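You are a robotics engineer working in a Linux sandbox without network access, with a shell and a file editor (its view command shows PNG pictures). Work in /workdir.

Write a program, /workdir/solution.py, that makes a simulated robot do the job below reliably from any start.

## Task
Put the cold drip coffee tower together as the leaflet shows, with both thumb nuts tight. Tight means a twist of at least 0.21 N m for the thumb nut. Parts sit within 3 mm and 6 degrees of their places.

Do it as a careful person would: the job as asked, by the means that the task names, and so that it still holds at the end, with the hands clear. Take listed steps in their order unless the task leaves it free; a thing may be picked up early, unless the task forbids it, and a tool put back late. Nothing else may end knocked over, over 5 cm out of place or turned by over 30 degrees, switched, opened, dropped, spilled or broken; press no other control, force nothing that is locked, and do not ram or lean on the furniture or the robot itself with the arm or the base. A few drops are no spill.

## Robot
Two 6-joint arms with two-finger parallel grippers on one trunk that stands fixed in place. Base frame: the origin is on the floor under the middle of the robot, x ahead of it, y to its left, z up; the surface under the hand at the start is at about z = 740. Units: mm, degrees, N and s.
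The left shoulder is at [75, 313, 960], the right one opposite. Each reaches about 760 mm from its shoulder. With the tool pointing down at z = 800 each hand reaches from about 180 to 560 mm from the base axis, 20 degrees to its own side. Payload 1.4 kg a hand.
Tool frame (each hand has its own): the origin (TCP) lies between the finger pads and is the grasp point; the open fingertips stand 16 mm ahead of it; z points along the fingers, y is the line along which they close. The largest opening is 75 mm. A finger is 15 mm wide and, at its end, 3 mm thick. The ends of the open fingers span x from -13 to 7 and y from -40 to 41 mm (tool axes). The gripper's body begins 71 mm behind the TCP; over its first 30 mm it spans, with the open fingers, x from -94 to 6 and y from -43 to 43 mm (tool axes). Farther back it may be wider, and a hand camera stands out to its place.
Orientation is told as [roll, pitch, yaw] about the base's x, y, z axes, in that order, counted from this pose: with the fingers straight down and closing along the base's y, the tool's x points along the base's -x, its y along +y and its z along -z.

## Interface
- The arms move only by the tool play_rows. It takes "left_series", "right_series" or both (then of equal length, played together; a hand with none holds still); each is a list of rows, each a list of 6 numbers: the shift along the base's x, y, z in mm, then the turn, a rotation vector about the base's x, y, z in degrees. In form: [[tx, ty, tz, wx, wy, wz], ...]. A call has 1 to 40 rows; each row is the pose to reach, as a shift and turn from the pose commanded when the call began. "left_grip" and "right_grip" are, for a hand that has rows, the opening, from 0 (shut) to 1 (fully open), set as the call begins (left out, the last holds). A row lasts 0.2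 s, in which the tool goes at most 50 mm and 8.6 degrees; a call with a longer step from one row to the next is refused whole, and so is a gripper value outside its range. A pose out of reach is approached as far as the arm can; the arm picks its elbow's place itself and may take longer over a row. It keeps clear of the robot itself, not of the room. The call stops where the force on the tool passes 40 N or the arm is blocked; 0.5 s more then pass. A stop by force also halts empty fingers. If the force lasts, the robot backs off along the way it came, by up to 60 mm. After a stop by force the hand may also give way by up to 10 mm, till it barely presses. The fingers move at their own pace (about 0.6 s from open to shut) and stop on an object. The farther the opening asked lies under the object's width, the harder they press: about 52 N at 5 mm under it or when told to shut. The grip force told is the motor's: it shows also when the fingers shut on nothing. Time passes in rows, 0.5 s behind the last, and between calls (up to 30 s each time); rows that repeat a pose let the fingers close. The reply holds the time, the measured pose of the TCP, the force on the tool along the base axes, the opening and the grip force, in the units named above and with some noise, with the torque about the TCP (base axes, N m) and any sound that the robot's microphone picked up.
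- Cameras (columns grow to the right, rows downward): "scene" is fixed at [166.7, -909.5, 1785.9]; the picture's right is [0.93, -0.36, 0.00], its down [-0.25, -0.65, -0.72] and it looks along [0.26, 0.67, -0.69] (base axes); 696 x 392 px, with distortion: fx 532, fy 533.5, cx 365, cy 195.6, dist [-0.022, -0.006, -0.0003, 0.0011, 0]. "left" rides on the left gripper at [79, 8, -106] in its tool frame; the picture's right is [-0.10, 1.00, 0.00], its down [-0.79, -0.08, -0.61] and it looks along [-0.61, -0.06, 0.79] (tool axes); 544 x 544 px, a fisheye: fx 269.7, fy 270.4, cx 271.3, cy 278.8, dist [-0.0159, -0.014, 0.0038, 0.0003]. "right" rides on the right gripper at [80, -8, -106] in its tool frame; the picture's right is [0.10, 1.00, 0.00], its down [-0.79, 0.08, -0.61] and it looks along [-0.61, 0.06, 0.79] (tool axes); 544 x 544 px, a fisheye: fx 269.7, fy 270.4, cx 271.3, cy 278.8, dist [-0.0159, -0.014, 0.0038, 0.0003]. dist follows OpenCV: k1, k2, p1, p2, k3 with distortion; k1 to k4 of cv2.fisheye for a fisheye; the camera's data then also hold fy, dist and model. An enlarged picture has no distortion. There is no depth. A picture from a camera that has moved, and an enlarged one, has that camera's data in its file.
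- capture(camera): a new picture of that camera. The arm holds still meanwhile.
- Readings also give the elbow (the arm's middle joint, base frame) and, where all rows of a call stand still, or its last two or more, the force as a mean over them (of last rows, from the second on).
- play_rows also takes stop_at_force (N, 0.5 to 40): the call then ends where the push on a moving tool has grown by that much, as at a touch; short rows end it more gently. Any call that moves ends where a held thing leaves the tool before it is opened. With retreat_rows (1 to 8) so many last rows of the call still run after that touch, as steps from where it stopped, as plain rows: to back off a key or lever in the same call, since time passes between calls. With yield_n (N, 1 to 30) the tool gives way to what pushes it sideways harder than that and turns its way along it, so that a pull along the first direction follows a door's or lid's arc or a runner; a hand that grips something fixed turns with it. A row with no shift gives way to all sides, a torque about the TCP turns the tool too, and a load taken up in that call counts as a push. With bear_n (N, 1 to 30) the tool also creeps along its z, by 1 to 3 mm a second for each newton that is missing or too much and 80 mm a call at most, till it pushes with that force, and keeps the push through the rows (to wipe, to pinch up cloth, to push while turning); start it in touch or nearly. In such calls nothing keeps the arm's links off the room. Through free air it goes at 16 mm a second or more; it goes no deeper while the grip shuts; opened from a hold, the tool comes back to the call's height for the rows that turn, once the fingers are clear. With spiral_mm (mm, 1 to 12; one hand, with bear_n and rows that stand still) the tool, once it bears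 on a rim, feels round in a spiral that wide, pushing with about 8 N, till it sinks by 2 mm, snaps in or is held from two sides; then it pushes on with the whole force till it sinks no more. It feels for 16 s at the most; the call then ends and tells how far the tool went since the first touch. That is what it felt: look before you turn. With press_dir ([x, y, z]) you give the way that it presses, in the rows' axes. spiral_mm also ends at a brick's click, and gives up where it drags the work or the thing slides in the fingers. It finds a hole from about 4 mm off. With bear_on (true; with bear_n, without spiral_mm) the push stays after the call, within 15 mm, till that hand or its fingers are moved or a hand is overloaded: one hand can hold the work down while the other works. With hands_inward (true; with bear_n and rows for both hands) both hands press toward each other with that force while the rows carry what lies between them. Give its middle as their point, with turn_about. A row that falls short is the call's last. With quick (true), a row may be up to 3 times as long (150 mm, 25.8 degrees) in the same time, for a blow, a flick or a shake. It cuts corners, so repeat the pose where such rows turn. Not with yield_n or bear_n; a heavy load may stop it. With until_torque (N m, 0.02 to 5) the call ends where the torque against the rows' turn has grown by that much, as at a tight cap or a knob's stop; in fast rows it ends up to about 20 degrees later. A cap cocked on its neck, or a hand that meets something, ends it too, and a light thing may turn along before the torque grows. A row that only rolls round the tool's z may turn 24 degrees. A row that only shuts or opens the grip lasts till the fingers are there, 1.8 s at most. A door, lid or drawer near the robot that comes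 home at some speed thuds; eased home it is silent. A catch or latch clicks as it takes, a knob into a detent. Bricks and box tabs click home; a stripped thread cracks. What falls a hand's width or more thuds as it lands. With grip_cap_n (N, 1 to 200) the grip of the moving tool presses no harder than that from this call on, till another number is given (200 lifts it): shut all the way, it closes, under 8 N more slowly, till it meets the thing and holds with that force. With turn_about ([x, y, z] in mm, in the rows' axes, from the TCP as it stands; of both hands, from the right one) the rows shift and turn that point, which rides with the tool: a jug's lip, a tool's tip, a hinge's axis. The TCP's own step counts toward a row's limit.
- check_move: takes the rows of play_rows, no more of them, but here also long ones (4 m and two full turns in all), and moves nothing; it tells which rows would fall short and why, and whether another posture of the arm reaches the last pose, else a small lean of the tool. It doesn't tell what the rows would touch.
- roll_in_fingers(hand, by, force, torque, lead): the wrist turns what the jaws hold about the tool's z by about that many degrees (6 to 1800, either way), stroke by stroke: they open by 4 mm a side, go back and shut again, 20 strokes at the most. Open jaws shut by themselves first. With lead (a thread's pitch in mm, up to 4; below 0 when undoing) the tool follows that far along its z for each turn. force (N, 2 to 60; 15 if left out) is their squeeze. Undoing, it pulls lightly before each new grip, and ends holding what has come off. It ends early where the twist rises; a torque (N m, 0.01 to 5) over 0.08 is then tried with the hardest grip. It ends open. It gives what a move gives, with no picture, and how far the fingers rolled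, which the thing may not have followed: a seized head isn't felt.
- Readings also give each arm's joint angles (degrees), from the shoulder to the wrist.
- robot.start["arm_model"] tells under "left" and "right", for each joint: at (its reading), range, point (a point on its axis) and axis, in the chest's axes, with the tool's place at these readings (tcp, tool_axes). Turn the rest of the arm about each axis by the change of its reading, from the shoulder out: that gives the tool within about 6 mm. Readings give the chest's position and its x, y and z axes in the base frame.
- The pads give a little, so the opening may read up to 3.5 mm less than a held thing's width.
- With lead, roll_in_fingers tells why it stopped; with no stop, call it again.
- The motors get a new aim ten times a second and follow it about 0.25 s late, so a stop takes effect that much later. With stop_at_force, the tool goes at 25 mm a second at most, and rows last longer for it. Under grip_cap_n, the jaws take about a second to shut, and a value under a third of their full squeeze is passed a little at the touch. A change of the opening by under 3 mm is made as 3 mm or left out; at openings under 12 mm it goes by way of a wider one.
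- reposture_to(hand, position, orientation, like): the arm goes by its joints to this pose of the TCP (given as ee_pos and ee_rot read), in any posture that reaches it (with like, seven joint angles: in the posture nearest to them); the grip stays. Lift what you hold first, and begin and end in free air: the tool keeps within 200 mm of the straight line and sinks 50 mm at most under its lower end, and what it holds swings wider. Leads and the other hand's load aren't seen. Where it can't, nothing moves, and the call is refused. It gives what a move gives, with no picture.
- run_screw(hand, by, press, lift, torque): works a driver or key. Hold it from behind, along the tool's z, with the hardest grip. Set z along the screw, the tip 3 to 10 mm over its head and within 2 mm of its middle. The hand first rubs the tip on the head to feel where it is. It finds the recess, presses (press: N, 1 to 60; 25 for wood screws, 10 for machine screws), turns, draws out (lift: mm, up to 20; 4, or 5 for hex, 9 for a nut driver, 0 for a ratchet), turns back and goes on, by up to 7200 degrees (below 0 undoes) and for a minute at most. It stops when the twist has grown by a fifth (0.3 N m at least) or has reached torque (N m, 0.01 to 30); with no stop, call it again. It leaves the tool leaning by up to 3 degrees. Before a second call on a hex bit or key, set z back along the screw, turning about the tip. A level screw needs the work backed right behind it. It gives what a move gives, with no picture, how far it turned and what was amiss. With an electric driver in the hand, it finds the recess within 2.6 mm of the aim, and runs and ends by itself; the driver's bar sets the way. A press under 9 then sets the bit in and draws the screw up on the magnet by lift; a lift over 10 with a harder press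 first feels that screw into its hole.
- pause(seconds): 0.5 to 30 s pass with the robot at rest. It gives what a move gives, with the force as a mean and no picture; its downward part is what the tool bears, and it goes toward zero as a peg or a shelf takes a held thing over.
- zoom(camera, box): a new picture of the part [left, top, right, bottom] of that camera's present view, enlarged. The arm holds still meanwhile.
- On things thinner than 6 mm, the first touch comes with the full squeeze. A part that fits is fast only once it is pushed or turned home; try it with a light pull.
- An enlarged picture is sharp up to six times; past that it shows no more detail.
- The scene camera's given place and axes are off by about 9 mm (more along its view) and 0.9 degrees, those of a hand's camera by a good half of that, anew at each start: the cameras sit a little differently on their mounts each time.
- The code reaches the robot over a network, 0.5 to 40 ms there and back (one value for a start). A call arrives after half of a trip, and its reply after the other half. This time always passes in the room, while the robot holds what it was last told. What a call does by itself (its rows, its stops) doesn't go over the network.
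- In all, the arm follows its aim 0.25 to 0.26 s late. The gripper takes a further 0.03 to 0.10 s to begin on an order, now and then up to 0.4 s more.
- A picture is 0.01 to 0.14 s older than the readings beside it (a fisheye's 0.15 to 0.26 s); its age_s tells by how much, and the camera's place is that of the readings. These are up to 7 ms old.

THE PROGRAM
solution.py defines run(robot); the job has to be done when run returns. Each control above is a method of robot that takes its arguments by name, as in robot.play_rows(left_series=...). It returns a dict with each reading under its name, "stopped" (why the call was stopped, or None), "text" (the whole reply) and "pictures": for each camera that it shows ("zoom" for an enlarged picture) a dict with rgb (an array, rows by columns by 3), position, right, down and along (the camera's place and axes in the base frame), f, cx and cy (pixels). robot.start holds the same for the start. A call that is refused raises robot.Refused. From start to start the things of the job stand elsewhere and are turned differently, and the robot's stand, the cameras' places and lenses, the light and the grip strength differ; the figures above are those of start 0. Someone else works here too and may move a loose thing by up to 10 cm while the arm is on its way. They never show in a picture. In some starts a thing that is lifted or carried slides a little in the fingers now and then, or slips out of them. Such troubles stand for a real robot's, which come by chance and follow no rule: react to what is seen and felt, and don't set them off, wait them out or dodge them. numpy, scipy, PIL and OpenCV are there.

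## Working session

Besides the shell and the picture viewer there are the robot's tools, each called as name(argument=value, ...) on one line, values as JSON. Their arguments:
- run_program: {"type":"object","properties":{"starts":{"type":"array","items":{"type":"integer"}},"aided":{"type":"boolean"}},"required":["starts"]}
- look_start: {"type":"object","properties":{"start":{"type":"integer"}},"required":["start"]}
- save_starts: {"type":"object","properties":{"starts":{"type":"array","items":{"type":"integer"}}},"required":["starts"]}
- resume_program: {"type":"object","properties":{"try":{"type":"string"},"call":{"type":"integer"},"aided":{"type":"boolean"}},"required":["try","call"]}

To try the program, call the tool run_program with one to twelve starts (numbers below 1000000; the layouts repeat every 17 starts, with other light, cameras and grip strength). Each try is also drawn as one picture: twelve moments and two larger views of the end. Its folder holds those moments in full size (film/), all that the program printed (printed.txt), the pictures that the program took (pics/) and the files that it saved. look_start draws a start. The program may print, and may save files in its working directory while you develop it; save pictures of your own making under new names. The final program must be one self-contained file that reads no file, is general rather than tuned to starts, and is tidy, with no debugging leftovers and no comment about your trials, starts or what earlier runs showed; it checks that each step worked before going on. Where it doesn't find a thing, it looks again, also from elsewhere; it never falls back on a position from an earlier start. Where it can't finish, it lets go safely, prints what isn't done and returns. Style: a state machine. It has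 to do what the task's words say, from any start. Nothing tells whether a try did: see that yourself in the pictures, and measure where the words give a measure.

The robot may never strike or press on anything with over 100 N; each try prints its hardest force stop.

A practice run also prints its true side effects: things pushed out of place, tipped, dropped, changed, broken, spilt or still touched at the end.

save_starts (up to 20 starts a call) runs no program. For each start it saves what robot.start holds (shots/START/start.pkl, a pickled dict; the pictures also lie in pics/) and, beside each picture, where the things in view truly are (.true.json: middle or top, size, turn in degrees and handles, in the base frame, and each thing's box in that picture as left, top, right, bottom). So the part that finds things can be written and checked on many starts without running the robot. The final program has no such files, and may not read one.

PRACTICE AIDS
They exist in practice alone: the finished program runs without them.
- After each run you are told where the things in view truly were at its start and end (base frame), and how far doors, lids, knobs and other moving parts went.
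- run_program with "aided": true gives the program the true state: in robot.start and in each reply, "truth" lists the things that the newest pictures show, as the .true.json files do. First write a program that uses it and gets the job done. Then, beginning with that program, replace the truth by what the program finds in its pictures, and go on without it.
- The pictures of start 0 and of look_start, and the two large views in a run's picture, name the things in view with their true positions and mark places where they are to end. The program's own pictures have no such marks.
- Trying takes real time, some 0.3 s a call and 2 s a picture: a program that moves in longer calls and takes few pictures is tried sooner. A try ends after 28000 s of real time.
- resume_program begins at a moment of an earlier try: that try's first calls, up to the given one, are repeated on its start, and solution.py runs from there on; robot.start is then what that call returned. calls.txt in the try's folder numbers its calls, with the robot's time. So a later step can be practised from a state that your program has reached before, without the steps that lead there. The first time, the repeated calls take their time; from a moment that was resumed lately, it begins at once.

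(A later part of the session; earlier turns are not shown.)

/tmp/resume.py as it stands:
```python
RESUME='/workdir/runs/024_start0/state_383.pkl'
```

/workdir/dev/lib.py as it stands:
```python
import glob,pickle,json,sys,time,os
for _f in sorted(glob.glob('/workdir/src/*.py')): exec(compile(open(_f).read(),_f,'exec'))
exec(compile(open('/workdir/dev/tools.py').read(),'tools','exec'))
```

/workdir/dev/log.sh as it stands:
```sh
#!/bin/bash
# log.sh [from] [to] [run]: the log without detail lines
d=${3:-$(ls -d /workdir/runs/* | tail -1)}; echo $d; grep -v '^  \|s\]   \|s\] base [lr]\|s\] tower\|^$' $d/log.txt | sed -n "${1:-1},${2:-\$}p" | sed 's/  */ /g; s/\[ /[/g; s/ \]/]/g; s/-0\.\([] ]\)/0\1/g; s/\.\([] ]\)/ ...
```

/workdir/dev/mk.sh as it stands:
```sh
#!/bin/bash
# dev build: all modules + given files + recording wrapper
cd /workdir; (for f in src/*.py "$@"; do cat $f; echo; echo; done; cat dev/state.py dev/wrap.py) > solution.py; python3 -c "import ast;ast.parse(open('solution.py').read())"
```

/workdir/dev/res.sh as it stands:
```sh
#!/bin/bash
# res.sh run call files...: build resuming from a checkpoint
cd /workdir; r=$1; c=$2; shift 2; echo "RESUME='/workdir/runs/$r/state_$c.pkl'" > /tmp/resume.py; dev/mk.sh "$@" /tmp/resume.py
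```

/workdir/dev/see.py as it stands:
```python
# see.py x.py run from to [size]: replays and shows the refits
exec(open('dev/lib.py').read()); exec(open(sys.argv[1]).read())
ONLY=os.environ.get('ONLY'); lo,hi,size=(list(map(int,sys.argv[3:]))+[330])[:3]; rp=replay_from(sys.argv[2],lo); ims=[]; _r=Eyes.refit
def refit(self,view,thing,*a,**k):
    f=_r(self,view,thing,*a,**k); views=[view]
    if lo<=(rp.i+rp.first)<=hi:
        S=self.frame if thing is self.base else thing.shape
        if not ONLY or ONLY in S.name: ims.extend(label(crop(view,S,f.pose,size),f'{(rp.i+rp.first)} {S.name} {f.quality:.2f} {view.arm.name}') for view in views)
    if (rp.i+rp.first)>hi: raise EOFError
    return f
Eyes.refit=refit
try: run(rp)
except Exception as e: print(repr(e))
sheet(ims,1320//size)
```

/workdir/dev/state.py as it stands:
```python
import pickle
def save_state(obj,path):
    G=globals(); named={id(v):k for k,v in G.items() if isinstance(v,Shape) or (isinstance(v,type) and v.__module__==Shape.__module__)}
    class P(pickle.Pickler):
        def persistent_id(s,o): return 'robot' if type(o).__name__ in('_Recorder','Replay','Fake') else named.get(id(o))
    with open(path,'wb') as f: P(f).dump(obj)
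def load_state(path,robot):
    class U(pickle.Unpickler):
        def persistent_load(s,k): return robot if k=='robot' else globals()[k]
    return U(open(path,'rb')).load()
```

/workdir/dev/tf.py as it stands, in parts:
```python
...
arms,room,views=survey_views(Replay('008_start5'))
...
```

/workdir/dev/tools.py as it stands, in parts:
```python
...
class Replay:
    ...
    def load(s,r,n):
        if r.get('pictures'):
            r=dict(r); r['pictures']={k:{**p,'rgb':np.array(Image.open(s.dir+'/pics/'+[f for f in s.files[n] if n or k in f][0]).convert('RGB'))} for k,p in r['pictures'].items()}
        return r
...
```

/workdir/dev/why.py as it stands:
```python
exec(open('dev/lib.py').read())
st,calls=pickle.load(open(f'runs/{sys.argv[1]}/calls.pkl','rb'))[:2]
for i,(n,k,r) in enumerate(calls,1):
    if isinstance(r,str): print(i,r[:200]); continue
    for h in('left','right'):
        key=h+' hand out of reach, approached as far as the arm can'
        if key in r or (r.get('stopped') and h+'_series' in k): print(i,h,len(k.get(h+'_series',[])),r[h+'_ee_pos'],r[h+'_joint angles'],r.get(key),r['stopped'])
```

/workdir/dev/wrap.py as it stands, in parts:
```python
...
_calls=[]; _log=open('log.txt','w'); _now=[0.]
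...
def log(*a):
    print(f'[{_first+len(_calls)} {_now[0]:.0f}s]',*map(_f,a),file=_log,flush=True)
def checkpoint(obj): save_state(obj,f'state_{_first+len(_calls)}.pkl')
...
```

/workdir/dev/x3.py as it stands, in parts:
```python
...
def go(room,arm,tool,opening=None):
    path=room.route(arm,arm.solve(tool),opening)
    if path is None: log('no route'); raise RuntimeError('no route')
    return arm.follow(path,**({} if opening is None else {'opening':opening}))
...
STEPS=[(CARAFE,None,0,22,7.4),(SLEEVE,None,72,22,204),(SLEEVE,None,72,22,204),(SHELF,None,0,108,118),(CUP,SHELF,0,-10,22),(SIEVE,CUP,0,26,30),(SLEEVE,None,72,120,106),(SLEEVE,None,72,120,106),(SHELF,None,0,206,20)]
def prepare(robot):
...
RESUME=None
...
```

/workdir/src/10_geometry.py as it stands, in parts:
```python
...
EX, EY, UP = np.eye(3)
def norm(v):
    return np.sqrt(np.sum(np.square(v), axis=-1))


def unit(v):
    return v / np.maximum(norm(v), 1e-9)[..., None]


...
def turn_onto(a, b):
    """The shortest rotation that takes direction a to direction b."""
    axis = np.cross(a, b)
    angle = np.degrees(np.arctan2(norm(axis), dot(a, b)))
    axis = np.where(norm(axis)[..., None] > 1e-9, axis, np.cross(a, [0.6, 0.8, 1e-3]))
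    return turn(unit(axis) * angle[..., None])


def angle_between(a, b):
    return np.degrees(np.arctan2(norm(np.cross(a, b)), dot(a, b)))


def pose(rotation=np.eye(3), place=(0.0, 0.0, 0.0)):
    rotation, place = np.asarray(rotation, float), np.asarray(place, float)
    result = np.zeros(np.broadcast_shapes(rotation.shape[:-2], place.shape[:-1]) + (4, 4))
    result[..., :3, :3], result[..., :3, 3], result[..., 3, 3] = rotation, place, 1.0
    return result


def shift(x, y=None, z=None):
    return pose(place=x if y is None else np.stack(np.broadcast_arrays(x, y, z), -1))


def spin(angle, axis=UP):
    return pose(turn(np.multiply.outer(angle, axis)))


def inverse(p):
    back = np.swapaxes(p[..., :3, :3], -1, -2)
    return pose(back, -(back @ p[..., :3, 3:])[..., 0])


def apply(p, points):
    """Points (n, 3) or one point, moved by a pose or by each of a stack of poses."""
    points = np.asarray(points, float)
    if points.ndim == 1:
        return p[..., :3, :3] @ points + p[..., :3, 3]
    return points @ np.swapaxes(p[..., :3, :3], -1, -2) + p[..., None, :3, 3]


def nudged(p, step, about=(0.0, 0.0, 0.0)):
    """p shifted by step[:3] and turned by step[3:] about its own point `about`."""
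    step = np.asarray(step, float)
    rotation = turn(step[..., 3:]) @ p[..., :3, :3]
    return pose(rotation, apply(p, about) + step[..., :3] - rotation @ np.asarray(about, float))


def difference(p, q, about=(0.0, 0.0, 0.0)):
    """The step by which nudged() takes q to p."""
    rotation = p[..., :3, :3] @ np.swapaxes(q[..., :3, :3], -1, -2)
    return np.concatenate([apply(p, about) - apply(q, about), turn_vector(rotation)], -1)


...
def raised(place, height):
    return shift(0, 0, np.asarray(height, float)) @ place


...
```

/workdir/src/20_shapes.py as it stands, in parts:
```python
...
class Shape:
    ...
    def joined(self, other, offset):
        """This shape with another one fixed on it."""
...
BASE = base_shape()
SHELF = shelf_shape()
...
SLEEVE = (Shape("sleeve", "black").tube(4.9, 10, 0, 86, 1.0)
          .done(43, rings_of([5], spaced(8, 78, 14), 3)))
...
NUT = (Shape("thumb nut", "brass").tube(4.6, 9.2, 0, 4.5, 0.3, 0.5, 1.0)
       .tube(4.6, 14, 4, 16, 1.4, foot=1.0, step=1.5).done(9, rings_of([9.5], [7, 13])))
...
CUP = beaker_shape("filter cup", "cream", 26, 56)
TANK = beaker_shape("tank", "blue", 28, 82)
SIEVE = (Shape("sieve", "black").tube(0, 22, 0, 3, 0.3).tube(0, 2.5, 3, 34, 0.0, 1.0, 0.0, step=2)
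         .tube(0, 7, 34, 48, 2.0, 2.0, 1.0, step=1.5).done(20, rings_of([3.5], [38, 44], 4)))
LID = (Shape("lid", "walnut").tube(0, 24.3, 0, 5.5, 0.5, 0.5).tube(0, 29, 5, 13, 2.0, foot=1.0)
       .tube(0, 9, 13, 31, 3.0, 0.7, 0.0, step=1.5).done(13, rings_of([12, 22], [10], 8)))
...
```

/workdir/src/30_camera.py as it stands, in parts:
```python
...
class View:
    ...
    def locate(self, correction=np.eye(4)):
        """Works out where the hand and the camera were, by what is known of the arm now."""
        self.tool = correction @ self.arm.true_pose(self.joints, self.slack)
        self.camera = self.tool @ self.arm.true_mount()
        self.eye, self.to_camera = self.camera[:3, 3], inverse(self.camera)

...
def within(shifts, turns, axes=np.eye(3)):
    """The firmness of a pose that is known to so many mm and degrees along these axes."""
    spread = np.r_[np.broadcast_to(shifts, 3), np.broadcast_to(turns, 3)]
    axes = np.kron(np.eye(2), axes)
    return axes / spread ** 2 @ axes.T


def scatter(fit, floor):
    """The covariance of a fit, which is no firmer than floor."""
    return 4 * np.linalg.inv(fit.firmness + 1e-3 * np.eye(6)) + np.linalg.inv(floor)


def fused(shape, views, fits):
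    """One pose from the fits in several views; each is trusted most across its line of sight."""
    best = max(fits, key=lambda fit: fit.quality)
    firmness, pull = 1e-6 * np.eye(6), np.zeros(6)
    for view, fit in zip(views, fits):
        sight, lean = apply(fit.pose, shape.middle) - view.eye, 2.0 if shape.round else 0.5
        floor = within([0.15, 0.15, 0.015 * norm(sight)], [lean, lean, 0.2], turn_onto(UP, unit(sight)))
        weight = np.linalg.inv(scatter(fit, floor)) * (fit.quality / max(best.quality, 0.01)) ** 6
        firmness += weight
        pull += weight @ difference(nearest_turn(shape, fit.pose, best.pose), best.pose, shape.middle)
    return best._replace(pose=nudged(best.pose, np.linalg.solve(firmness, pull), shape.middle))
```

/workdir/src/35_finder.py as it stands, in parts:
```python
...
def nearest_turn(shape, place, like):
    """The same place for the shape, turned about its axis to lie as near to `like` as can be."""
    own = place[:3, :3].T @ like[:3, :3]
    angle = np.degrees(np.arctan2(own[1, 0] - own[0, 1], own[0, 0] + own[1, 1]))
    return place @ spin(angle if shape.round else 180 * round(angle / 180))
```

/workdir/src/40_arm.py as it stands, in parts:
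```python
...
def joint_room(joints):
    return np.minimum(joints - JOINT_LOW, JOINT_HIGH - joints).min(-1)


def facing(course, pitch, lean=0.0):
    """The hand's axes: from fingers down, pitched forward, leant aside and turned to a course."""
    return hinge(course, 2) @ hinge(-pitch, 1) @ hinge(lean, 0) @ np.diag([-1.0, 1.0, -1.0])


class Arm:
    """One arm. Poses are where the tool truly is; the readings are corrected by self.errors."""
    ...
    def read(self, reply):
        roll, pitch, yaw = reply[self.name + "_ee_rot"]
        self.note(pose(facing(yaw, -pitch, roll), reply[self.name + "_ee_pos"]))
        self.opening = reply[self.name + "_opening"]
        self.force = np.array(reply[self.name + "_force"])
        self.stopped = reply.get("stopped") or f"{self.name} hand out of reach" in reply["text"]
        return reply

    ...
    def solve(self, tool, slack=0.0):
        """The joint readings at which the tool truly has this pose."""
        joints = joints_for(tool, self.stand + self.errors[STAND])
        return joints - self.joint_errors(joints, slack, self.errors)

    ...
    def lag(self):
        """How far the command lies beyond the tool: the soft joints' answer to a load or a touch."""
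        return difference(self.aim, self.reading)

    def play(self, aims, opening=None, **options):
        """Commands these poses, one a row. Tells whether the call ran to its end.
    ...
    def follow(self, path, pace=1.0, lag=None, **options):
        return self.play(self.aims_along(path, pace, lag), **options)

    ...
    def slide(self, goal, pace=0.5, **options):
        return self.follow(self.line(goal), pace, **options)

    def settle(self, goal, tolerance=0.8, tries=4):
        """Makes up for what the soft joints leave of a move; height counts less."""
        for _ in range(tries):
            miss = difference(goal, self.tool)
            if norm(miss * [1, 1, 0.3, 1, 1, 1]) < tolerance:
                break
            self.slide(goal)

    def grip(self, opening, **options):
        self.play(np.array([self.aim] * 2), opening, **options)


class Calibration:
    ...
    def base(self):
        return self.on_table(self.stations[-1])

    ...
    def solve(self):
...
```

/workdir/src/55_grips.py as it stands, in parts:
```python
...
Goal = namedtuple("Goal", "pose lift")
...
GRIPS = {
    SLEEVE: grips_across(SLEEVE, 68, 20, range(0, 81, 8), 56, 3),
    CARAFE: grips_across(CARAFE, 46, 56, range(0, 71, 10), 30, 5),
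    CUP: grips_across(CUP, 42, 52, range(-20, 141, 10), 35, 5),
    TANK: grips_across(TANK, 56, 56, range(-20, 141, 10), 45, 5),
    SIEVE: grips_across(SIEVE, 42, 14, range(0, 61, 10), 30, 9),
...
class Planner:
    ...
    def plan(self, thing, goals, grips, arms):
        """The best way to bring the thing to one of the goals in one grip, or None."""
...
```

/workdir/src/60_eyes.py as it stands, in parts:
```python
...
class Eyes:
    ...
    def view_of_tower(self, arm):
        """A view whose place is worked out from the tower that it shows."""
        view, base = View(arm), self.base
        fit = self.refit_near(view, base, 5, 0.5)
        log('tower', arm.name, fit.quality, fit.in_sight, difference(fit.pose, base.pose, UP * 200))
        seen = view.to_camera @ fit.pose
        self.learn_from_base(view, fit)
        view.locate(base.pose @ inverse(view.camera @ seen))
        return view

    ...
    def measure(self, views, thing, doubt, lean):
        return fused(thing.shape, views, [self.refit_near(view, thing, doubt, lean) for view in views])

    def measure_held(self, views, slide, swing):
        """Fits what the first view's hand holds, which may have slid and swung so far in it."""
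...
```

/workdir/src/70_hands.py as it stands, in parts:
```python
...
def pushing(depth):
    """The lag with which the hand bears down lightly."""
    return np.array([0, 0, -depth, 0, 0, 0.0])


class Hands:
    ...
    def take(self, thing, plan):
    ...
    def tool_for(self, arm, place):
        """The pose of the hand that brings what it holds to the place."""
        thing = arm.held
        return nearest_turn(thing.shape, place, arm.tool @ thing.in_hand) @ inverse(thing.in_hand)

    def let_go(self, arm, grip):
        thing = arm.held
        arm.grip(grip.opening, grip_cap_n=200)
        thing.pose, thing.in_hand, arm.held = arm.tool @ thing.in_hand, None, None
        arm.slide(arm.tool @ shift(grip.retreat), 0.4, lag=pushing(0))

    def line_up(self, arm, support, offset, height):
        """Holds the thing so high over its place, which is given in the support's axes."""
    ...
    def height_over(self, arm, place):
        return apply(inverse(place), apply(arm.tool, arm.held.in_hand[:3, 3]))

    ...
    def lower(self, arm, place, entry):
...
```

View /workdir/runs/025_start0/film.png

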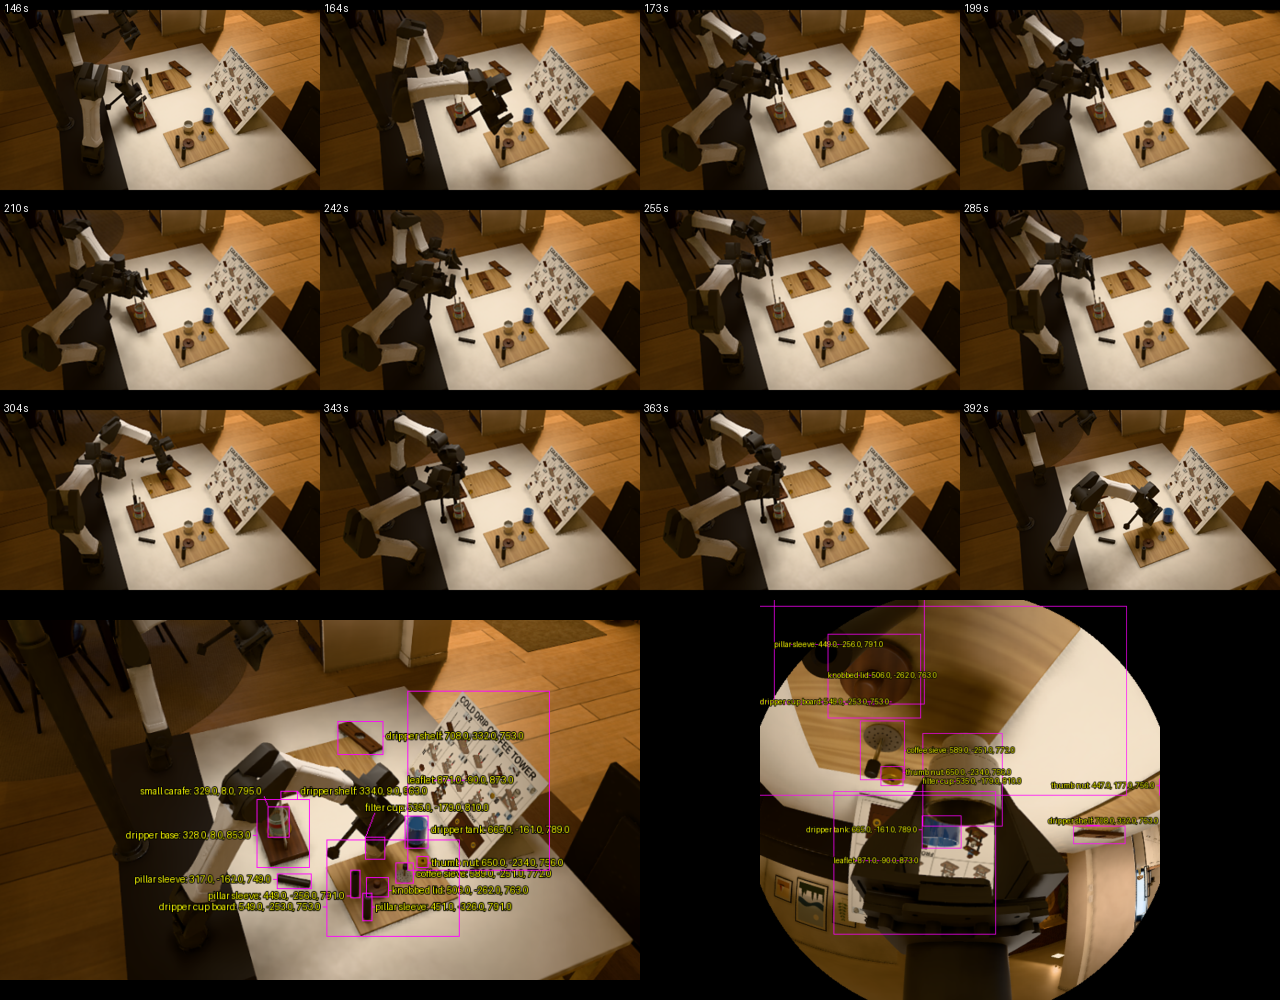

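```bash
cd /workdir
cat > src/80_nuts.py <<'E'
# ----------------------------------------------------------------------------------------------
# Screwing on the thumb nuts. The hand leans so far that its wrist stands over the rod.
# ----------------------------------------------------------------------------------------------

NUT_PITCH, NUT_OPENING = 15.0, 44.0


def about_rod(seat, angles):
    """The turns about the upright line through the seat."""
    return shift(seat) @ spin(angles) @ shift(-seat)


class NutTurner:
    def __init__(self, room, hands):
        self.room, self.hands = room, hands

    @staticmethod
    def stroke_from(arm, tool, seat):
        """The poses of the longest clockwise stroke that the joints allow, this one among them."""
        tools = about_rod(seat, np.arange(180, -180, -3)) @ tool
        joints = arm.solve(np.stack([tools, raised(tools, 25)]))
        good = (joint_room(joints) > 5).all(0) & (np.abs(joints[0, :, 5]) < 100)
        middle = np.where(good, np.abs(joints[0, :, 5]), np.inf).argmin()
        tools, good = (np.roll(a, len(good) // 2 - middle, 0) for a in (tools, good))
        runs = np.cumsum(~good)
        return tools[good & (runs == runs[len(good) // 2])]
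E
cat > dev/x5.py <<'E'
STEPS+=[(NUT,None,72,218,8),(NUT,None,72,218,8),(TANK,SHELF,0,-10,22),(LID,TANK,0,77,5)]
def moment(a): return np.array(_calls[-1][2][a.name+'_moment'])
def screw(hands,a,t,place):
    eyes=hands.eyes; seat=place[:3,3]; carry=a.lag
    for h in (11,8,5,2):
        a.slide(hands.tool_for(a,raised(place,h)),0.2,lag=np.r_[a.lag[:2],carry[2],a.lag[3:]])
        log('nut down',h,hands.height_over(a,place),a.lag-carry,a.force)
    vs=[eyes.view_of_tower(a.twin),eyes.view_of_tower(a)][::-1]; eyes.measure_held(vs,2,3); log('seen',hands.height_over(a,place))
    tools=NutTurner.stroke_from(a,hands.tool_for(a,raised(place,3)),seat); i=norm(difference(tools,a.tool)).argmin(); tools=tools[i:]
    for part in np.array_split(np.arange(len(tools)),4):
        ok=a.follow(a.solve(tools[part]),0.4,lag=carry,until_torque=0.15)
        log('first',3*part[-1],ok,hands.height_over(a,place),a.lag-carry,a.force,moment(a)*100)
        if not ok: break
    a.slide(a.tool,0.3,lag=pushing(0)); a.grip(NUT_OPENING); t.pose=a.tool@t.in_hand; t.in_hand=a.held=None
    tool=pose(facing(0,NUT_PITCH),seat+UP*11.5)@shift(0,0,-10); tools=NutTurner.stroke_from(a,tool,seat); log('stroke',3*len(tools))
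    for n in range(18):
        f=eyes.measure([eyes.view_of_tower(a.twin)],t,2.5,3); log('nut at',f.quality,f.in_sight,f.pose[:3,3]-seat,angle_between(f.pose[:3,2],UP))
        if f.quality>.5: t.pose=shift(*seat[:2],f.pose[2,3])
        i=norm(difference(tools,a.tool)).argmin()
        a.follow(a.solve(tools[:i+1][::-1]),1,lag=pushing(0)); a.settle(tools[0],1.2,2); a.aim=a.reading
        a.grip(0,grip_cap_n=14); log(' gripped',a.opening,difference(a.tool,tools[0]),moment(a)*100)
        ok=a.follow(a.solve(tools),0.6,until_torque=0.1); i=norm(difference(tools,a.tool)).argmin()
        log('stroke',n,ok,3*i,difference(a.tool,tools[i])[:3],a.lag,a.force,moment(a)*100)
        if not ok:
            if len(tools)-i<10:
                a.grip(NUT_OPENING); a.follow(a.solve(tools[i-15:i+1][::-1])); i-=15
            a.aim=a.reading; a.grip(0,grip_cap_n=200); t0=a.tool; m0=moment(a)
            for k in range(25):
                a.play(np.array([nudged(a.aim,[0,0,0,0,0,-1.],[0,0,10])]*2))
                log(' tighten',k,difference(a.tool,t0)[5]*10,a.lag[5]*10,a.force,(moment(a)-m0)*100)
                if abs((moment(a)-m0)[2])>0.36: break
            a.slide(a.tool,0.3,lag=pushing(0)); a.grip(NUT_OPENING)
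            if k<24: break
        else: a.slide(a.tool,0.3,lag=pushing(0)); a.grip(NUT_OPENING)
    a.grip(NUT_OPENING,grip_cap_n=200); a.slide(raised(a.tool,25))
def run(robot):
    hands,done,k=load_state(RESUME,robot) if RESUME else prepare(robot)
    room,eyes=hands.room,hands.eyes; arms=room.arms; arms[0].twin,arms[1].twin=arms[::-1]; pl=Planner(room)
    for k,(S,on,x,z,entry) in list(enumerate(STEPS))[k:]:
        checkpoint((hands,done,k))
        sup=done[on]; goals=[Goal(sup.pose@shift(xx,0,z),entry+7) for xx in {x,-x}]
        goals=[g for g in goals if not any(t.fitted and t.shape is S and norm(t.pose[:3,3]-g.pose[:3,3])<10 for t in room.things)]
        grips=GRIPS[S] if S is not NUT else GRIPS[S][:3]
        plans=[(pl.plan(t,goals,grips,arms),t) for t in room.things if t.shape is S and not t.fitted]
        if not any(p for p,t in plans): log('no plan',S.name); continue
        p,t=min((pt for pt in plans if pt[0]),key=lambda pt:pt[0].cost); goal=p.goal; offset=(inverse(sup.pose)@goal.pose)[:3,3]
        log('=====',S.name,p.cost,p.arm.solve(p.put))
        hands.take(t,p); a=p.arm
        hover=raised(nearest_turn(S,goal.pose,p.put@t.in_hand),entry+7)@inverse(t.in_hand)
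        if S is NUT: hover=NutTurner.stroke_from(a,hover,goal.pose[:3,3])[1]
        hands.go(a,raised(hover,18))
        place=hands.line_up(a,sup,offset,entry+6)
        if S is NUT: screw(hands,a,t,place)
        else:
            hands.lower(a,place,entry)
            hands.let_go(a,p.grip)
        t.pose=nearest_turn(S,sup.pose@shift(offset),t.pose); t.fitted=True; done[S]=t
        if S in (SLEEVE,SHELF): eyes.frame=eyes.frame.joined(S,offset)
        vs=[eyes.view_of_tower(a.twin),eyes.view_of_tower(a)]; f=eyes.measure(vs,t,3,2); log('check',f.quality,f.in_sight,difference(f.pose,t.pose))
    checkpoint((hands,done,len(STEPS)))
E
dev/res.sh 019_start0 135 dev/x3.py dev/x5.py
cat > /tmp/p.py <<'E'
exec(open('dev/lib.py').read()); exec(open('dev/x3.py').read()); exec(open('dev/state.py').read())
class Fake: pass
hands,done,k=load_state('runs/024_start0/state_383.pkl',Fake()); room=hands.room
for a in room.arms:
  for p in (0,15,30):
    seat=apply(hands.eyes.base.pose,[72*a.side,0,218]); T=NutTurner.stroke_from(a,pose(facing(0,p),seat+UP*11.5)@shift(0,0,-10),seat)
    print(a.name,p,seat,len(T)*3,len(T) and a.solve(T[[0,-1]]).round().tolist())
pl=Planner(room)
for t in room.things:
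    if t.fitted or t.shape not in GRIPS: continue
    z={NUT:218,SHELF:206,TANK:196,LID:273,CUP:98,SIEVE:124,SLEEVE:120}[t.shape]; x=72*(t.shape in(NUT,SLEEVE))
    p=pl.plan(t,[Goal(hands.eyes.base.pose@shift(xx,0,z),25) for xx in {x,-x}],GRIPS[t.shape],room.arms)
    print(t.shape.name,t.middle,p and (round(p.cost,1),p.arm.name,round(angle_between(p.grip.pose[:3,2],-UP))))
E
python3 /tmp/p.py; python3 -c "
import json;d=json.load(open('shots/2/pics/000_scene.true.json'));d=d if isinstance(d,list) else d.get('things',d);print([t for t in d if 'cup' in t['name'] and 'board' not in t['name']])"
```

```text
left 0 [320.08  75.48 958.  ] 0 0
left 15 [320.08  75.48 958.  ] 162 [[-41.0, 15.0, 86.0, 75.0, -16.0, -82.0], [-40.0, 15.0, 86.0, 75.0, 14.0, 77.0]]
left 30 [320.08  75.48 958.  ] 162 [[-49.0, 14.0, 89.0, 75.0, -31.0, -90.0], [-32.0, 14.0, 89.0, 75.0, 29.0, 85.0]]
right 0 [326.79 -68.36 958.  ] 24 [[49.0, 15.0, 86.0, 75.0, 1.0, -98.0], [49.0, 19.0, 81.0, 76.0, 1.0, -77.0]]
right 15 [326.79 -68.36 958.  ] 174 [[42.0, 17.0, 83.0, 75.0, -14.0, -84.0], [43.0, 17.0, 82.0, 76.0, 16.0, 87.0]]
right 30 [326.79 -68.36 958.  ] 168 [[34.0, 17.0, 85.0, 75.0, -29.0, -89.0], [50.0, 17.0, 84.0, 76.0, 31.0, 92.0]]
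sleeve [ 438.63 -328.83  791.  ] (np.float64(4.9), 'right', 48)
shelf [695.63 329.17 753.  ] (np.float64(7.2), 'left', 52)
sleeve [ 436.63 -258.83  791.  ] (np.float64(4.7), 'right', 48)
filter cup [ 528.63 -182.83  780.  ] (np.float64(4.7), 'right', 30)
sieve [ 576.63 -253.83  768.  ] (np.float64(4.0), 'right', 30)
tank [ 652.63 -163.83  793.  ] (np.float64(4.4), 'right', 50)
lid [ 493.63 -264.83  760.5 ] (np.float64(6.5), 'right', 20)
thumb nut [434.63 174.17 757.  ] (np.float64(3.8), 'left', 15)
thumb nut [ 637.63 -236.83  757.  ] (np.float64(6.9), 'right', 45)
[{'name': 'filter cup', 'centre': [746.0, -234.0, 766.0], 'size': [52.0, 52.0, 56.0], 'yaw': -76.0, 'tilt': 70, 'foot_top_z': [723.0, 809.0], 'box': [331, 107, 354, 130]}]
```

```bash
cd /workdir; dev/res.sh 019_start0 135 dev/x3.py dev/x5.py; grep -c "def screw" solution.py; ls runs | tail -2
```

```text
1
024_start0
025_start0
```

resume_program(try="019_start0", call=135, aided=true)

```text
start 0: the program ran to its end; ended at 184 s after 27 calls; force stops 0; side effects: drip pillar3 is still touched; picture: runs/026_start0/film.png
truly, at the start (base frame, mm): dripper base middle [457.0, -9.0, 853.0], turned 156.0 degrees; pillar sleeve middle [468.0, 311.0, 791.0], turned -89.0 degrees; pillar sleeve middle [451.0, -326.0, 791.0], turned -88.0 degrees; dripper shelf middle [708.0, 332.0, 753.0], turned 107.0 degrees; pillar sleeve middle [469.0, 241.0, 791.0], turned -89.0 degrees; pillar sleeve middle [449.0, -256.0, 791.0], turned -88.0 degrees; dripper shelf middle [569.0, 243.0, 754.0], turned -90.0 degrees; small carafe middle [560.0, -350.0, 781.0], turned -39.0 degrees; filter cup middle [541.0, -180.0, 776.0], turned -85.0 degrees; coffee sieve middle [589.0, -251.0,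 772.0], turned -88.0 degrees; dripper tank middle [665.0, -161.0, 789.0], turned -121.0 degrees; knobbed lid middle [506.0, -262.0, 763.0], turned 4.0 degrees; thumb nut middle [447.0, 177.0, 756.0], turned 152.0 degrees; thumb nut middle [650.0, -234.0, 756.0], turned -11.0 degrees; dripper cup board middle [549.0, -253.0, 753.0], turned -88.0 degrees
truly, at the end (base frame, mm): dripper base middle [334.0, 7.0, 853.0], turned 94.0 degrees; pillar sleeve middle [468.0, 311.0, 791.0], turned -89.0 degrees; pillar sleeve middle [451.0, -326.0, 791.0], turned -88.0 degrees; dripper shelf middle [708.0, 332.0, 753.0], turned 107.0 degrees; pillar sleeve middle [333.0, 12.0, 1006.0], turned -113.0 degrees; pillar sleeve middle [449.0, -256.0, 791.0], turned -88.0 degrees; dripper shelf middle [569.0, 243.0, 754.0], turned -90.0 degrees; small carafe middle [335.0, 7.0, 795.0], turned -36.0 degrees; filter cup middle [541.0, -180.0, 776.0], turned -85.0 degrees; coffee sieve middle [589.0, -251.0, 772.0], turned -88.0 degrees; dripper tank middle [665.0, -161.0, 789.0], turned -121.0 degrees; knobbed lid middle [506.0, -262.0, 763.0], turned 4.0 degrees; thumb nut middle [447.0, 177.0, 756.0], turned 152.0 degrees; thumb nut middle [650.0, -234.0, 756.0], turned -11.0 degrees; dripper frame board middle [569.0, 243.0, 753.0], turned -89.0 degrees; dripper cup board middle [549.0, -253.0, 753.0], turned -88.0 degrees
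<run_path>.Setback: the left hand was stopped
```

```bash
cd /workdir; dev/log.sh 1 | tail -8; python3 dev/why.py 026_start0; python3 - <<'E'
import pickle
s,c=pickle.load(open('runs/026_start0/calls.pkl','rb'))
for n,kw,r in c[-3:]: print(n,[l for l in r['text'].split('\n') if 'reach' in l or 'short' in l])
E
```

```text
[135 0s] ===== sleeve 7.19 [-47.6 31.5 142.6 -66.7 16.8 3.1]
[139 154s] take sleeve left pitch 72.0 0.76 1.0 [5.9 -0.2 -4.7 0.3 -0.4 0.3] [-23.8 31.5 148.3 -66.8 -43.6 -20.1]
[143 159s] gripped 17.9 [-1.1 0.1 -0.1 -0.4 0.2 0.2] [0.4 0.1 0.1 -0.1 -0.1 0.1]
[148 170s] watch right [6.32, 58] [147.4 -222.6 1111.8] 111.8
[161 176s] held [0.82, 0.83] [0.73, 0.71] [-0.2 1.5 -4.5 25.5 -1.6] [-1.7 -1.1 3.5] [-1.4 1.3 -1.1] 17.7
[161 176s] line up [12.4 -395.5 -4.6 -1.7 -50.9 0]
[162 184s] Traceback (most recent call last):
<run_path>.Setback: the left hand was stopped
27 left 37 [338.1, 8.4, 1042.5] [62.2, 0.0, 0.0, 106.5, 30.4, 141.2, 44.9] row 29 (row 29: the arm would meet the other arm; short by 5.0 mm and 1.0 degrees) None
zoom []
zoom []
play_rows ['left hand out of reach, approached as far as the arm can: row 29 (row 29: the arm would meet the other arm; short by 5.0 mm and 1.0 degrees)']
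```

```bash
cd /workdir; grep -v "^  " runs/026_start0/log.txt | sed -n 4,10p | cut -c1-200; cat dev/lib.py; sed -n 1,75p dev/tools.py; python3 dev/see.py dev/x3.py 026_start0 149 161 2>&1 | tail -1
```

```text
[148 170s] watch right [6.32, 58] [ 147.4 -222.6 1111.8] 111.8
[156 176s] tower right 0.73 0.85 [ 1.4 -0.2 -0.6  0.3  0.3  0.4]
[156 176s] base right 0.73 0.85 [323.4   6.8  93.4] [ 1.  -0.4 -0.3  0.2  0.2  0.2]
[159 176s] tower left 0.77 0.37 [-0.4 -1.9 -5.6  0.2  0.  -0.1]
[159 176s] base left 0.77 0.37 [322.4   7.1  93.4] [ 0.8 -2.3 -4.1  0.  -0.   0. ]
[161 176s] held [0.82, 0.83] [0.73, 0.71] [-0.2  1.5 -4.5 25.5 -1.6] [-1.7 -1.1  3.5] [-1.4  1.3 -1.1] 17.7
[161 176s] line up [  12.4 -395.5   -4.6   -1.7  -50.9   -0. ]
import glob,pickle,json,sys,time,os
for _f in sorted(glob.glob('/workdir/src/*.py')): exec(compile(open(_f).read(),_f,'exec'))
exec(compile(open('/workdir/dev/tools.py').read(),'tools','exec'))
from PIL import Image
import pickle,time,json,os
np.set_printoptions(precision=2,suppress=True,linewidth=200)
def draw(view,pic,items,scale=1,gamma=.8):
    im=cv2.resize((255*(pic.rgb/255.)**gamma).astype(np.uint8),None,fx=scale,fy=scale,interpolation=cv2.INTER_CUBIC)
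    for shape,X in items:
        o,_=view.outline(shape,X)
        if len(o.points)==0: continue
        u=(pic.project(apply(view.to_camera,o.points))+.5)*scale-.5
        for p,w in zip(u,o.weight):
            if np.abs(p).max()<5000: cv2.circle(im,(int(p[0]*16),int(p[1]*16)),14,(0,255,0) if w>.6 else (255,0,255),-1,cv2.LINE_AA,4)
    return im
def crop(view,shape,X,size=300,pts=None):
    C=apply(view.to_camera,apply(X,shape.skin if pts is None else pts))
    p=max(view.pictures,key=lambda p:p.shows(p.project(C)).mean()**4*p.focal[0])
    u=p.project(C); u=u[p.shows(u,-60)] if p.shows(u,-60).any() else u; h=(u.max(0)-u.min(0)).max()*.6+3; k=max(1,min(5,int(size/h/2+1))); c=(u.min(0)+u.max(0))/2*k
    return cv2.resize(cv2.getRectSubPix(draw(view,p,[(shape,X)],k),(int(2*h*k),)*2,tuple(c)),(size,size),interpolation=cv2.INTER_AREA)[::-1,::-1].copy()
def label(im,t): cv2.putText(im,t,(3,14),0,.45,(0,0,0),3); cv2.putText(im,t,(3,14),0,.45,(255,255,0),1); return im
def sheet(ims,cols,path='/workdir/dev/m.png'):
    ims=list(ims)+[ims[0]*0]*(-len(ims)%cols)
    Image.fromarray(np.vstack([np.hstack(ims[i:i+cols]) for i in range(0,len(ims),cols)])).save(path)
class Fake:
    class Refused(Exception): pass
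    def __init__(s,start): s.start=start
def reading(hand,M,opening=75):
    e=Rotation.from_matrix(M[:3,:3]@np.diag([-1.,1,-1])).as_euler('xyz',degrees=True)
    return {hand+'_ee_pos':M[:3,3],hand+'_ee_rot':e,hand+'_opening':opening,hand+'_force':[0,0,0]}
class Replay:
    """gives back a recorded try's replies in order"""
    class Refused(Exception): pass
    def __init__(s,run):
        s.dir=f'/workdir/runs/{run}'; st,s.calls=pickle.load(open(s.dir+'/calls.pkl','rb')); s.i=0
        s.files={}
        for f in sorted(os.listdir(s.dir+'/pics')):
            if f.endswith('.png'): s.files.setdefault(int(f.split('_')[0]),[]).append(f)
        s.files=dict(zip([0]*bool(st.get('pictures'))+[i+1 for i,c in enumerate(s.calls) if not isinstance(c[2],str) and c[2].get('pictures')],s.files.values()))
        s.start=s.load(st,0)
    def load(s,r,n):
        if r.get('pictures'):
            r=dict(r); r['pictures']={k:{**p,'rgb':np.array(Image.open(s.dir+'/pics/'+[f for f in s.files[n] if n or k in f][0]).convert('RGB'))} for k,p in r['pictures'].items()}
        return r
    def __getattr__(s,name):
        def call(**kw):
            if s.i>=len(s.calls): raise EOFError
            n,k,r=s.calls[s.i]; s.i+=1
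            assert n==name,(s.i,n,name)
            if isinstance(r,str): raise s.Refused(r)
            return s.load(r,s.i)
        return call
def log(*a): pass
NAMES={'dripper base':BASE,'dripper shelf':SHELF,'pillar sleeve':SLEEVE,'thumb nut':NUT,'small carafe':CARAFE,'filter cup':CUP,'dripper tank':TANK,'coffee sieve':SIEVE,'knobbed lid':LID}
def truth_of(layout):
    T={}
    for c in ['scene','left','right']:
        for t in json.load(open(f'/workdir/shots/{layout%17}/pics/000_{c}.true.json'))['things']: T[(t['name'],tuple(t['centre']))]=t
    return list(T.values())
def true_pose(t):
    if 'board' in t['name']: return BOARD,shift(*t['centre'][:2],740)@spin(t['yaw'])
    S=NAMES[t['name']]; return S,shift(t['centre'])@spin(t['yaw'])@shift(0,0,-S.height/2)
def start_view(s,hand):
    st=pickle.load(open(f'/workdir/shots/{s}/start.pkl','rb')); rb=Fake(st); rb.capture=lambda camera:st
    def zoom(**k): raise rb.Refused()
    rb.zoom=zoom
    return View(Arm(rb,hand))
exec(open('/workdir/dev/state.py').read())
def checkpoint(o): pass

def replay_from(run_,call):
    """Replay of a run from its last checkpoint at or before the call; sets RESUME"""
    global RESUME
    d='/workdir/runs/'+run_; rp=Replay(run_); rp.first=0; RESUME=None
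    if os.path.exists(d+'/from.txt'): RESUME=open(d+'/from.txt').read(); rp.first=int(RESUME.split('_')[-1][:-4])
    ns=[n for n in (int(f[6:-4]) for f in os.listdir(d) if f.startswith('state_')) if n<=call]
    if ns: RESUME=f'{d}/state_{max(ns)}.pkl'; rp.i=max(ns)-rp.first
    return rp
Setback('the left hand was stopped')
```

```bash
cd /workdir; python3 - <<'E'
p='src/30_camera.py'; s=open(p).read()
a=s.index('def fused(')
s=s[:a]+'''def trust(shape, view, fit):
    """The firmness of a fit, which is surest across the line of sight."""
    sight, axis = apply(fit.pose, shape.middle) - view.eye, fit.pose[:3, 2]
    floor = within([0.15, 0.15, 0.015 * norm(sight)], [0.5, 0.5, 0.2], turn_onto(UP, unit(sight)))
    if shape.round:
        aside = unit(np.cross(axis, sight))
        floor[3:, 3:] = within(1, [2, 0.3, 1], np.stack([aside, np.cross(axis, aside), axis], 1))[3:, 3:]
        fit = fit._replace(firmness=fit.firmness + np.outer(*[np.r_[0, 0, 0, axis]] * 2))
    return np.linalg.inv(scatter(fit, floor))


def fused(shape, views, fits):
    """One pose from the fits in several views."""
    best = max(fits, key=lambda fit: fit.quality)
    firmness, pull = 1e-6 * np.eye(6), np.zeros(6)
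    for view, fit in zip(views, fits):
        weight = trust(shape, view, fit) * (fit.quality / max(best.quality, 0.01)) ** 6
        firmness += weight
        pull += weight @ difference(nearest_turn(shape, fit.pose, best.pose), best.pose, shape.middle)
    return best._replace(pose=nudged(best.pose, np.linalg.solve(firmness, pull), shape.middle))
'''
open(p,'w').write(s)
p='src/60_eyes.py'; s=open(p).read()
s=s.replace('''        view.locate(base.pose @ inverse(view.camera @ seen))
''','''        weight = trust(BASE, view, fit)
        left = difference(view.camera @ seen, base.pose, BASE.middle)
        step = np.linalg.solve(weight + within(1.2, 0.3), weight @ left)
        view.locate(base.pose @ inverse(nudged(base.pose, step, BASE.middle)))
''')
open(p,'w').write(s)
E
dev/res.sh 019_start0 135 dev/x3.py dev/x5.py; cat src/35_finder.py; cat dev/tf.py
```

```text
# ----------------------------------------------------------------------------------------------
# Finding things: colour tells where to try a shape, and its edges decide.
# ----------------------------------------------------------------------------------------------

# Ranges of brightness, redness and yellowness, as logarithms and counted from the table's white.
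COLOURS = {
    "black": [(-4.0, -1.3), (-0.1, 0.27), (-0.2, 1.6)],
    "walnut": [(-1.7, -0.42), (0.22, 0.56), (0.15, 1.5)],
    "brass": [(-1.2, 0.2), (-0.2, 0.19), (0.8, 3.0)],
    "tan": [(-0.75, 0.2), (0.06, 0.22), (0.2, 0.8)],
    "red": [(-1.5, 0.1), (0.58, 2.0), (-0.1, 2.0)],
    "blue": [(-2.3, 0.0), (-1.0, -0.06), (-1.2, -0.1)],
    "cream": [(-1.1, -0.12), (0.0, 0.13), (0.02, 0.3)],
}
COLOUR_AXES = np.array([[1, 1, 0], [0, -1.18, 1], [0, 0.18, -1]])
COLOUR_SOFTNESS = np.array([0.07, 0.018, 0.04])
MAP_STEP = 3.0
MAP_X, MAP_Y = np.arange(160, 900, MAP_STEP), np.arange(-780, 660, MAP_STEP)
FARTHEST_THING = 790.0
GOOD_FIT = 0.5


def resting_ways(shape, tipped):
    """Rotations in which a shape may be found: as it normally stands, or tipped."""
    if not shape.round:
        yaws = hinge(np.arange(0, 180, 5), 2)
        if not tipped:
            return yaws
        return np.vstack([yaws @ turn(tip) for tip in ([10, 0, 0], [-10, 0, 0], [90, 0, 0])])
    if not tipped:
        return np.eye(3)[None]
    ways = [hinge(180, 1)]
    for tilt in (22, 45, 68, 90, 112, 140):
        count = int(np.clip(shape.radius * np.sin(np.radians(tilt)) * 0.6, 10, 26))
        ways += list(hinge(np.arange(count) * 360 / count, 2) @ hinge(tilt, 1))
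    return np.array(ways)


def table_white(view):
    points = grid(spaced(200, 360, 12), 0.7 * view.eye[1] + spaced(-150, 150, 12), [TABLE])
    pixels = view.pixels(points[view.open_to(points, [])])
    colours = sample(view.whole.blurred(0.7), pixels[None])[0]
    return np.median(colours[colours.sum(1) >= np.percentile(colours.sum(1), 60)], 0)


class Finder:
    """Searches one view for things that are not known yet."""

    def __init__(self, view, white, floor, known):
        self.view, self.floor, self.known = view, floor, list(known)
        self.tones = (np.log(view.whole.blurred(0.7) + 6) - np.log(white + 6)) @ COLOUR_AXES
        self.map = grid(MAP_X, MAP_Y, [TABLE + 4])
        self.map_pixels = view.pixels(self.map)
        self.unexplained = view.open_to(self.map, self.known)
        self.colours = {}

    def colour(self, name):
        """How well each pixel suits the colour, from 0 to 1."""
        if name not in self.colours:
            low, high = np.transpose(COLOURS[name])
            inside = np.minimum(self.tones - low, high - self.tones) / COLOUR_SOFTNESS
            self.colours[name] = np.prod(0.5 + 0.5 * np.tanh(inside / 2), -1).astype(np.float32)
        return self.colours[name]

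    def colour_share(self, shape, places):
        pixels = self.view.pixels(apply(places, shape.core))
        share = sample(self.colour(shape.colour), pixels)[..., 0].mean(-1)
        return np.minimum(share / {CARAFE: 0.35, BOARD: 0.7, CUP: 0.5}.get(shape, 0.75), 1.0)

    def explain(self, shape, place):
        self.known.append((shape, place))
        self.unexplained &= self.view.open_to(self.map, [(shape, place)], 3.0)

    def patches(self, shape, near):
        """For each patch of the shape's colour, points of the table that it may be seen before."""
        size = (len(MAP_X), len(MAP_Y))
        suits = sample(self.colour(shape.colour), self.map_pixels.reshape(size + (2,)))[..., 0]
        mask = (suits > 0.45) & self.unexplained.reshape(size)
        if near is not None:
            centre, radius = near
            sight = unit(self.map - self.view.eye)
            mask &= (norm(np.cross(sight, centre - self.view.eye)) < radius).reshape(size)
        hollow = norm(shape.core - shape.core.mean(0)).min()
        disc = cv2.getStructuringElement(cv2.MORPH_ELLIPSE, (2 * int(hollow / MAP_STEP) + 3,) * 2)
        mask = cv2.morphologyEx(mask.astype(np.uint8), cv2.MORPH_OPEN, np.ones((2, 2)))
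        count, labels = cv2.connectedComponents(cv2.dilate(mask, disc))
        areas = np.bincount(labels[mask > 0], minlength=count) * MAP_STEP ** 2
        least = 0.25 * np.prod(np.sort(np.ptp(shape.core, axis=0) + 6)[1:] * [0.6, 1])
        stride = 1 if shape.radius < 35 else 2 if shape.radius < 130 else 3
        points = self.map.reshape(size + (3,))[::stride, ::stride]
        return [points[labels[::stride, ::stride] == label] for label in np.argsort(-areas)[:8]
                if areas[label] > least]

    def guesses(self, shape, seeds, ways):
        """The likeliest poses of the shape, at rest, in front of these points of the table."""
        eye, found = self.view.eye, []
        for way in ways:
            centre, lowest = way @ shape.core.mean(0), (shape.skin @ way[2]).min()
            points = seeds
            for _ in range(2):
                height = (TABLE if shape in (BOARD, BASE) else self.floor(points)) - lowest + centre[2]
                points = eye + (seeds - eye) * ((height - eye[2]) / (seeds[:, 2] - eye[2]))[:, None]
            places = pose(way, points[points[:, 0] < FARTHEST_THING] - centre)
            if len(places) == 0:
                continue
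            share = self.colour_share(shape, places)
            best = np.argsort(-share + self.view.random.random(len(share)) * 0.15)[:160]
            places, share = places[best], share[best]
            if share[0] > 0.3:
                steps = difference(places, places[0], shape.middle)
                _, support = self.view.match(shape, places[0], steps, 1.0 + shape.radius / 70)
                merit = support * (0.3 + 0.7 * share)
                found += [(merit[i], places[i]) for i in np.argsort(-merit)[:8]]
        return distinct(shape, [place for _, place in sorted(found, key=lambda p: -p[0])], 7, 6)

    def merit(self, shape, fit):
        return (fit.quality * (0.5 + 0.5 * self.colour_share(shape, fit.pose[None])[0])
                * min(1.0, 0.4 + fit.in_sight))

    def best_fit(self, shape, guesses, slack=3.0):
        """Fits each guess, at first in the whole picture and then in an enlarged one."""
        view, tilt = self.view, np.degrees(4 * slack / shape.radius)
        spread = within([25, 25, slack], [tilt, tilt, 20])
        reaches = (shape.radius / 12 + slack, 5, 3)
        fits = [view.fit(shape, guess, reaches, guess, spread) for guess in guesses]
        fits = sorted(zip(fits, guesses), key=lambda pair: -self.merit(shape, pair[0]))[:4]
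        if not fits or self.merit(shape, fits[0][0]) < 0.7 * GOOD_FIT:
            return None
        if shape.radius < 100:
            view.enlarge(apply(fits[0][0].pose, shape.skin), 7)
        return max((view.fit(shape, fit.pose, (4, 2.5, 1.5, 1), guess, spread)
                    for fit, guess in fits), key=lambda fit: self.merit(shape, fit))

    def find(self, shape, tipped, count=1, near=None):
        """Up to count fits of the shape. near is a point and a distance to keep the search to."""
        found = []
        while len(found) < count:
            self.view.in_front = self.known
            fits = [self.best_fit(shape, self.guesses(shape, seeds, resting_ways(shape, tipped)))
                    for seeds in self.patches(shape, near)]
            fits = sorted((fit for fit in fits if fit), key=lambda fit: -self.merit(shape, fit))
            fresh = [fit for fit in fits if self.merit(shape, fit) > GOOD_FIT][:count - len(found)]
            for fit in fresh:
                self.explain(shape, fit.pose)
            found += fresh
            if not fresh:
                break
        return found


def apart(shape, place, other):
    """How far a shape is from one pose in the other, turns that leave it the same aside."""
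    if shape.round:
        ends = np.array([[0, 0, 0], [0, 0, shape.height]])
        lean = np.radians(angle_between(place[:3, 2], other[:3, 2])) * shape.radius * 0.7
        return max(norm(apply(place, ends) - apply(other, ends)).max(), lean)
    corner = shape.boxes[0][1]
    ends = np.array([corner, corner * [1, -1, 1]])
    return min(norm(apply(place, ends) - apply(other @ spin(a), ends)).max() for a in (0, 180))


def distinct(shape, places, distance, count):
    """The first few of the places that are apart from each other."""
    chosen = []
    for place in places:
        if len(chosen) < count and all(apart(shape, place, other) > distance for other in chosen):
            chosen.append(place)
    return chosen


def nearest_turn(shape, place, like):
    """The same place for the shape, turned about its axis to lie as near to `like` as can be."""
    own = place[:3, :3].T @ like[:3, :3]
    angle = np.degrees(np.arctan2(own[1, 0] - own[0, 1], own[0, 0] + own[1, 1]))
    return place @ spin(angle if shape.round else 180 * round(angle / 180))
exec(open('dev/lib.py').read())
exec(open('dev/x2.py').read())
arms,room,views=survey_views(Replay('008_start5'))
View.enlarge_box=lambda *a:None
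cal=Calibration(arms)
def find_base(fd):
    v=fd.view; best=None
    for seeds in fd.patches(BASE,None):
        for g in fd.guesses(BASE,seeds,resting_ways(BASE,False)):
            f=v.fit(BASE,g,(16,10,6),g,[40,40,15,2.5,2.5,10])
            st=grid([0],[0],[0],spaced(-6,6,.6),spaced(-6,6,.6),[0]); Xs,sc=v.match(BASE,f.pose,st,1.,UP*PLATE)
            f=v.fit(BASE,Xs[sc.argmax()],(6,4,3,2,1.2,1))
            if best is None or fd.merit(BASE,f)>fd.merit(BASE,best): best=f
    return best
def fingers(v):
    S=finger_shape(v.opening); st=grid(*[spaced(-8,8,1)]*2,spaced(-8,8,2))@v.camera[:3,:3].T
    Xs,sc=v.match(S,v.tool,np.hstack([st,0*st]),.7)
    f=v.fit(S,Xs[sc.argmax()],(2.5,1.5,1,.7),v.tool,[8,8,8,.3,.3,.3]); return S,f
T=[true_pose(t)+(t,) for t in truth_of(5) if t['name'] in NAMES or 'board' in t['name']]
XB=[x for S,x,t in T if S is BASE][0]
for i in (0,3):
    v=views[i]; S,f=fingers(v); print('fingers',f.quality,difference(f.pose,v.tool)); cal.add(v,S,f)
for i in (4,1,3,0):
    v=views[i]; v.locate(); fd=Finder(v,table_white(v),None,[]); f=find_base(fd)
    print(i,f and (fd.merit(BASE,f),f.in_sight,apart(BASE,f.pose,XB)))
    if f and fd.merit(BASE,f)>.5:
        if not cal.stations: cal.new_station(f.pose)
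        X=min((f.pose@spin(a) for a in (0,180)),key=lambda X:abs(wrapped(heading(X[:3,0])-cal.stations[0][2])))
        cal.add(v,BASE,f._replace(pose=X))
print(cal.stations,XB[:3,3],heading(XB[:3,0]))
ims=[]
known=[(BASE,cal.base())]
for i in (0,3):
    v=views[i]; v.locate(); fd=Finder(v,table_white(v),room.floor,known)
    t0=time.time(); r=fd.find(BOARD,False); print('board',time.time()-t0,[(f.quality,min(apart(BOARD,f.pose,x) for S,x,t in T if S is BOARD)) for f in r])
    room.boards+=[f.pose for f in r]
    fd=Finder(v,table_white(v),room.floor,known)
    for tipped in (False,True):
      for S,n in ((CARAFE,1),(TANK,1),(SLEEVE,2),(SHELF,2),(NUT,2),(LID,1),(SIEVE,1),(CUP,1)):
        n-=sum(s is S for s,_ in fd.known[len(known):])
        if n<=0: continue
        t0=time.time(); r=fd.find(S,tipped,n)
        for f in r:
            e=min(((apply(f.pose,S.middle)-apply(x,S.middle)) for s,x,t in T if s is S),key=norm)
            print(i,tipped,S.name,'m%.2f q%.2f vis%.2f tilt%.0f'%(fd.merit(S,f),f.quality,f.in_sight,angle_between(f.pose[:3,2],UP)),e,'%.1fs'%(time.time()-t0))
            v.in_front=[]; ims.append(label(crop(v,S,f.pose,200),f'{i} {S.name} {f.quality:.2f}'))
        if not r: print(i,tipped,S.name,'none %.1fs'%(time.time()-t0))
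sheet(ims,6)
```

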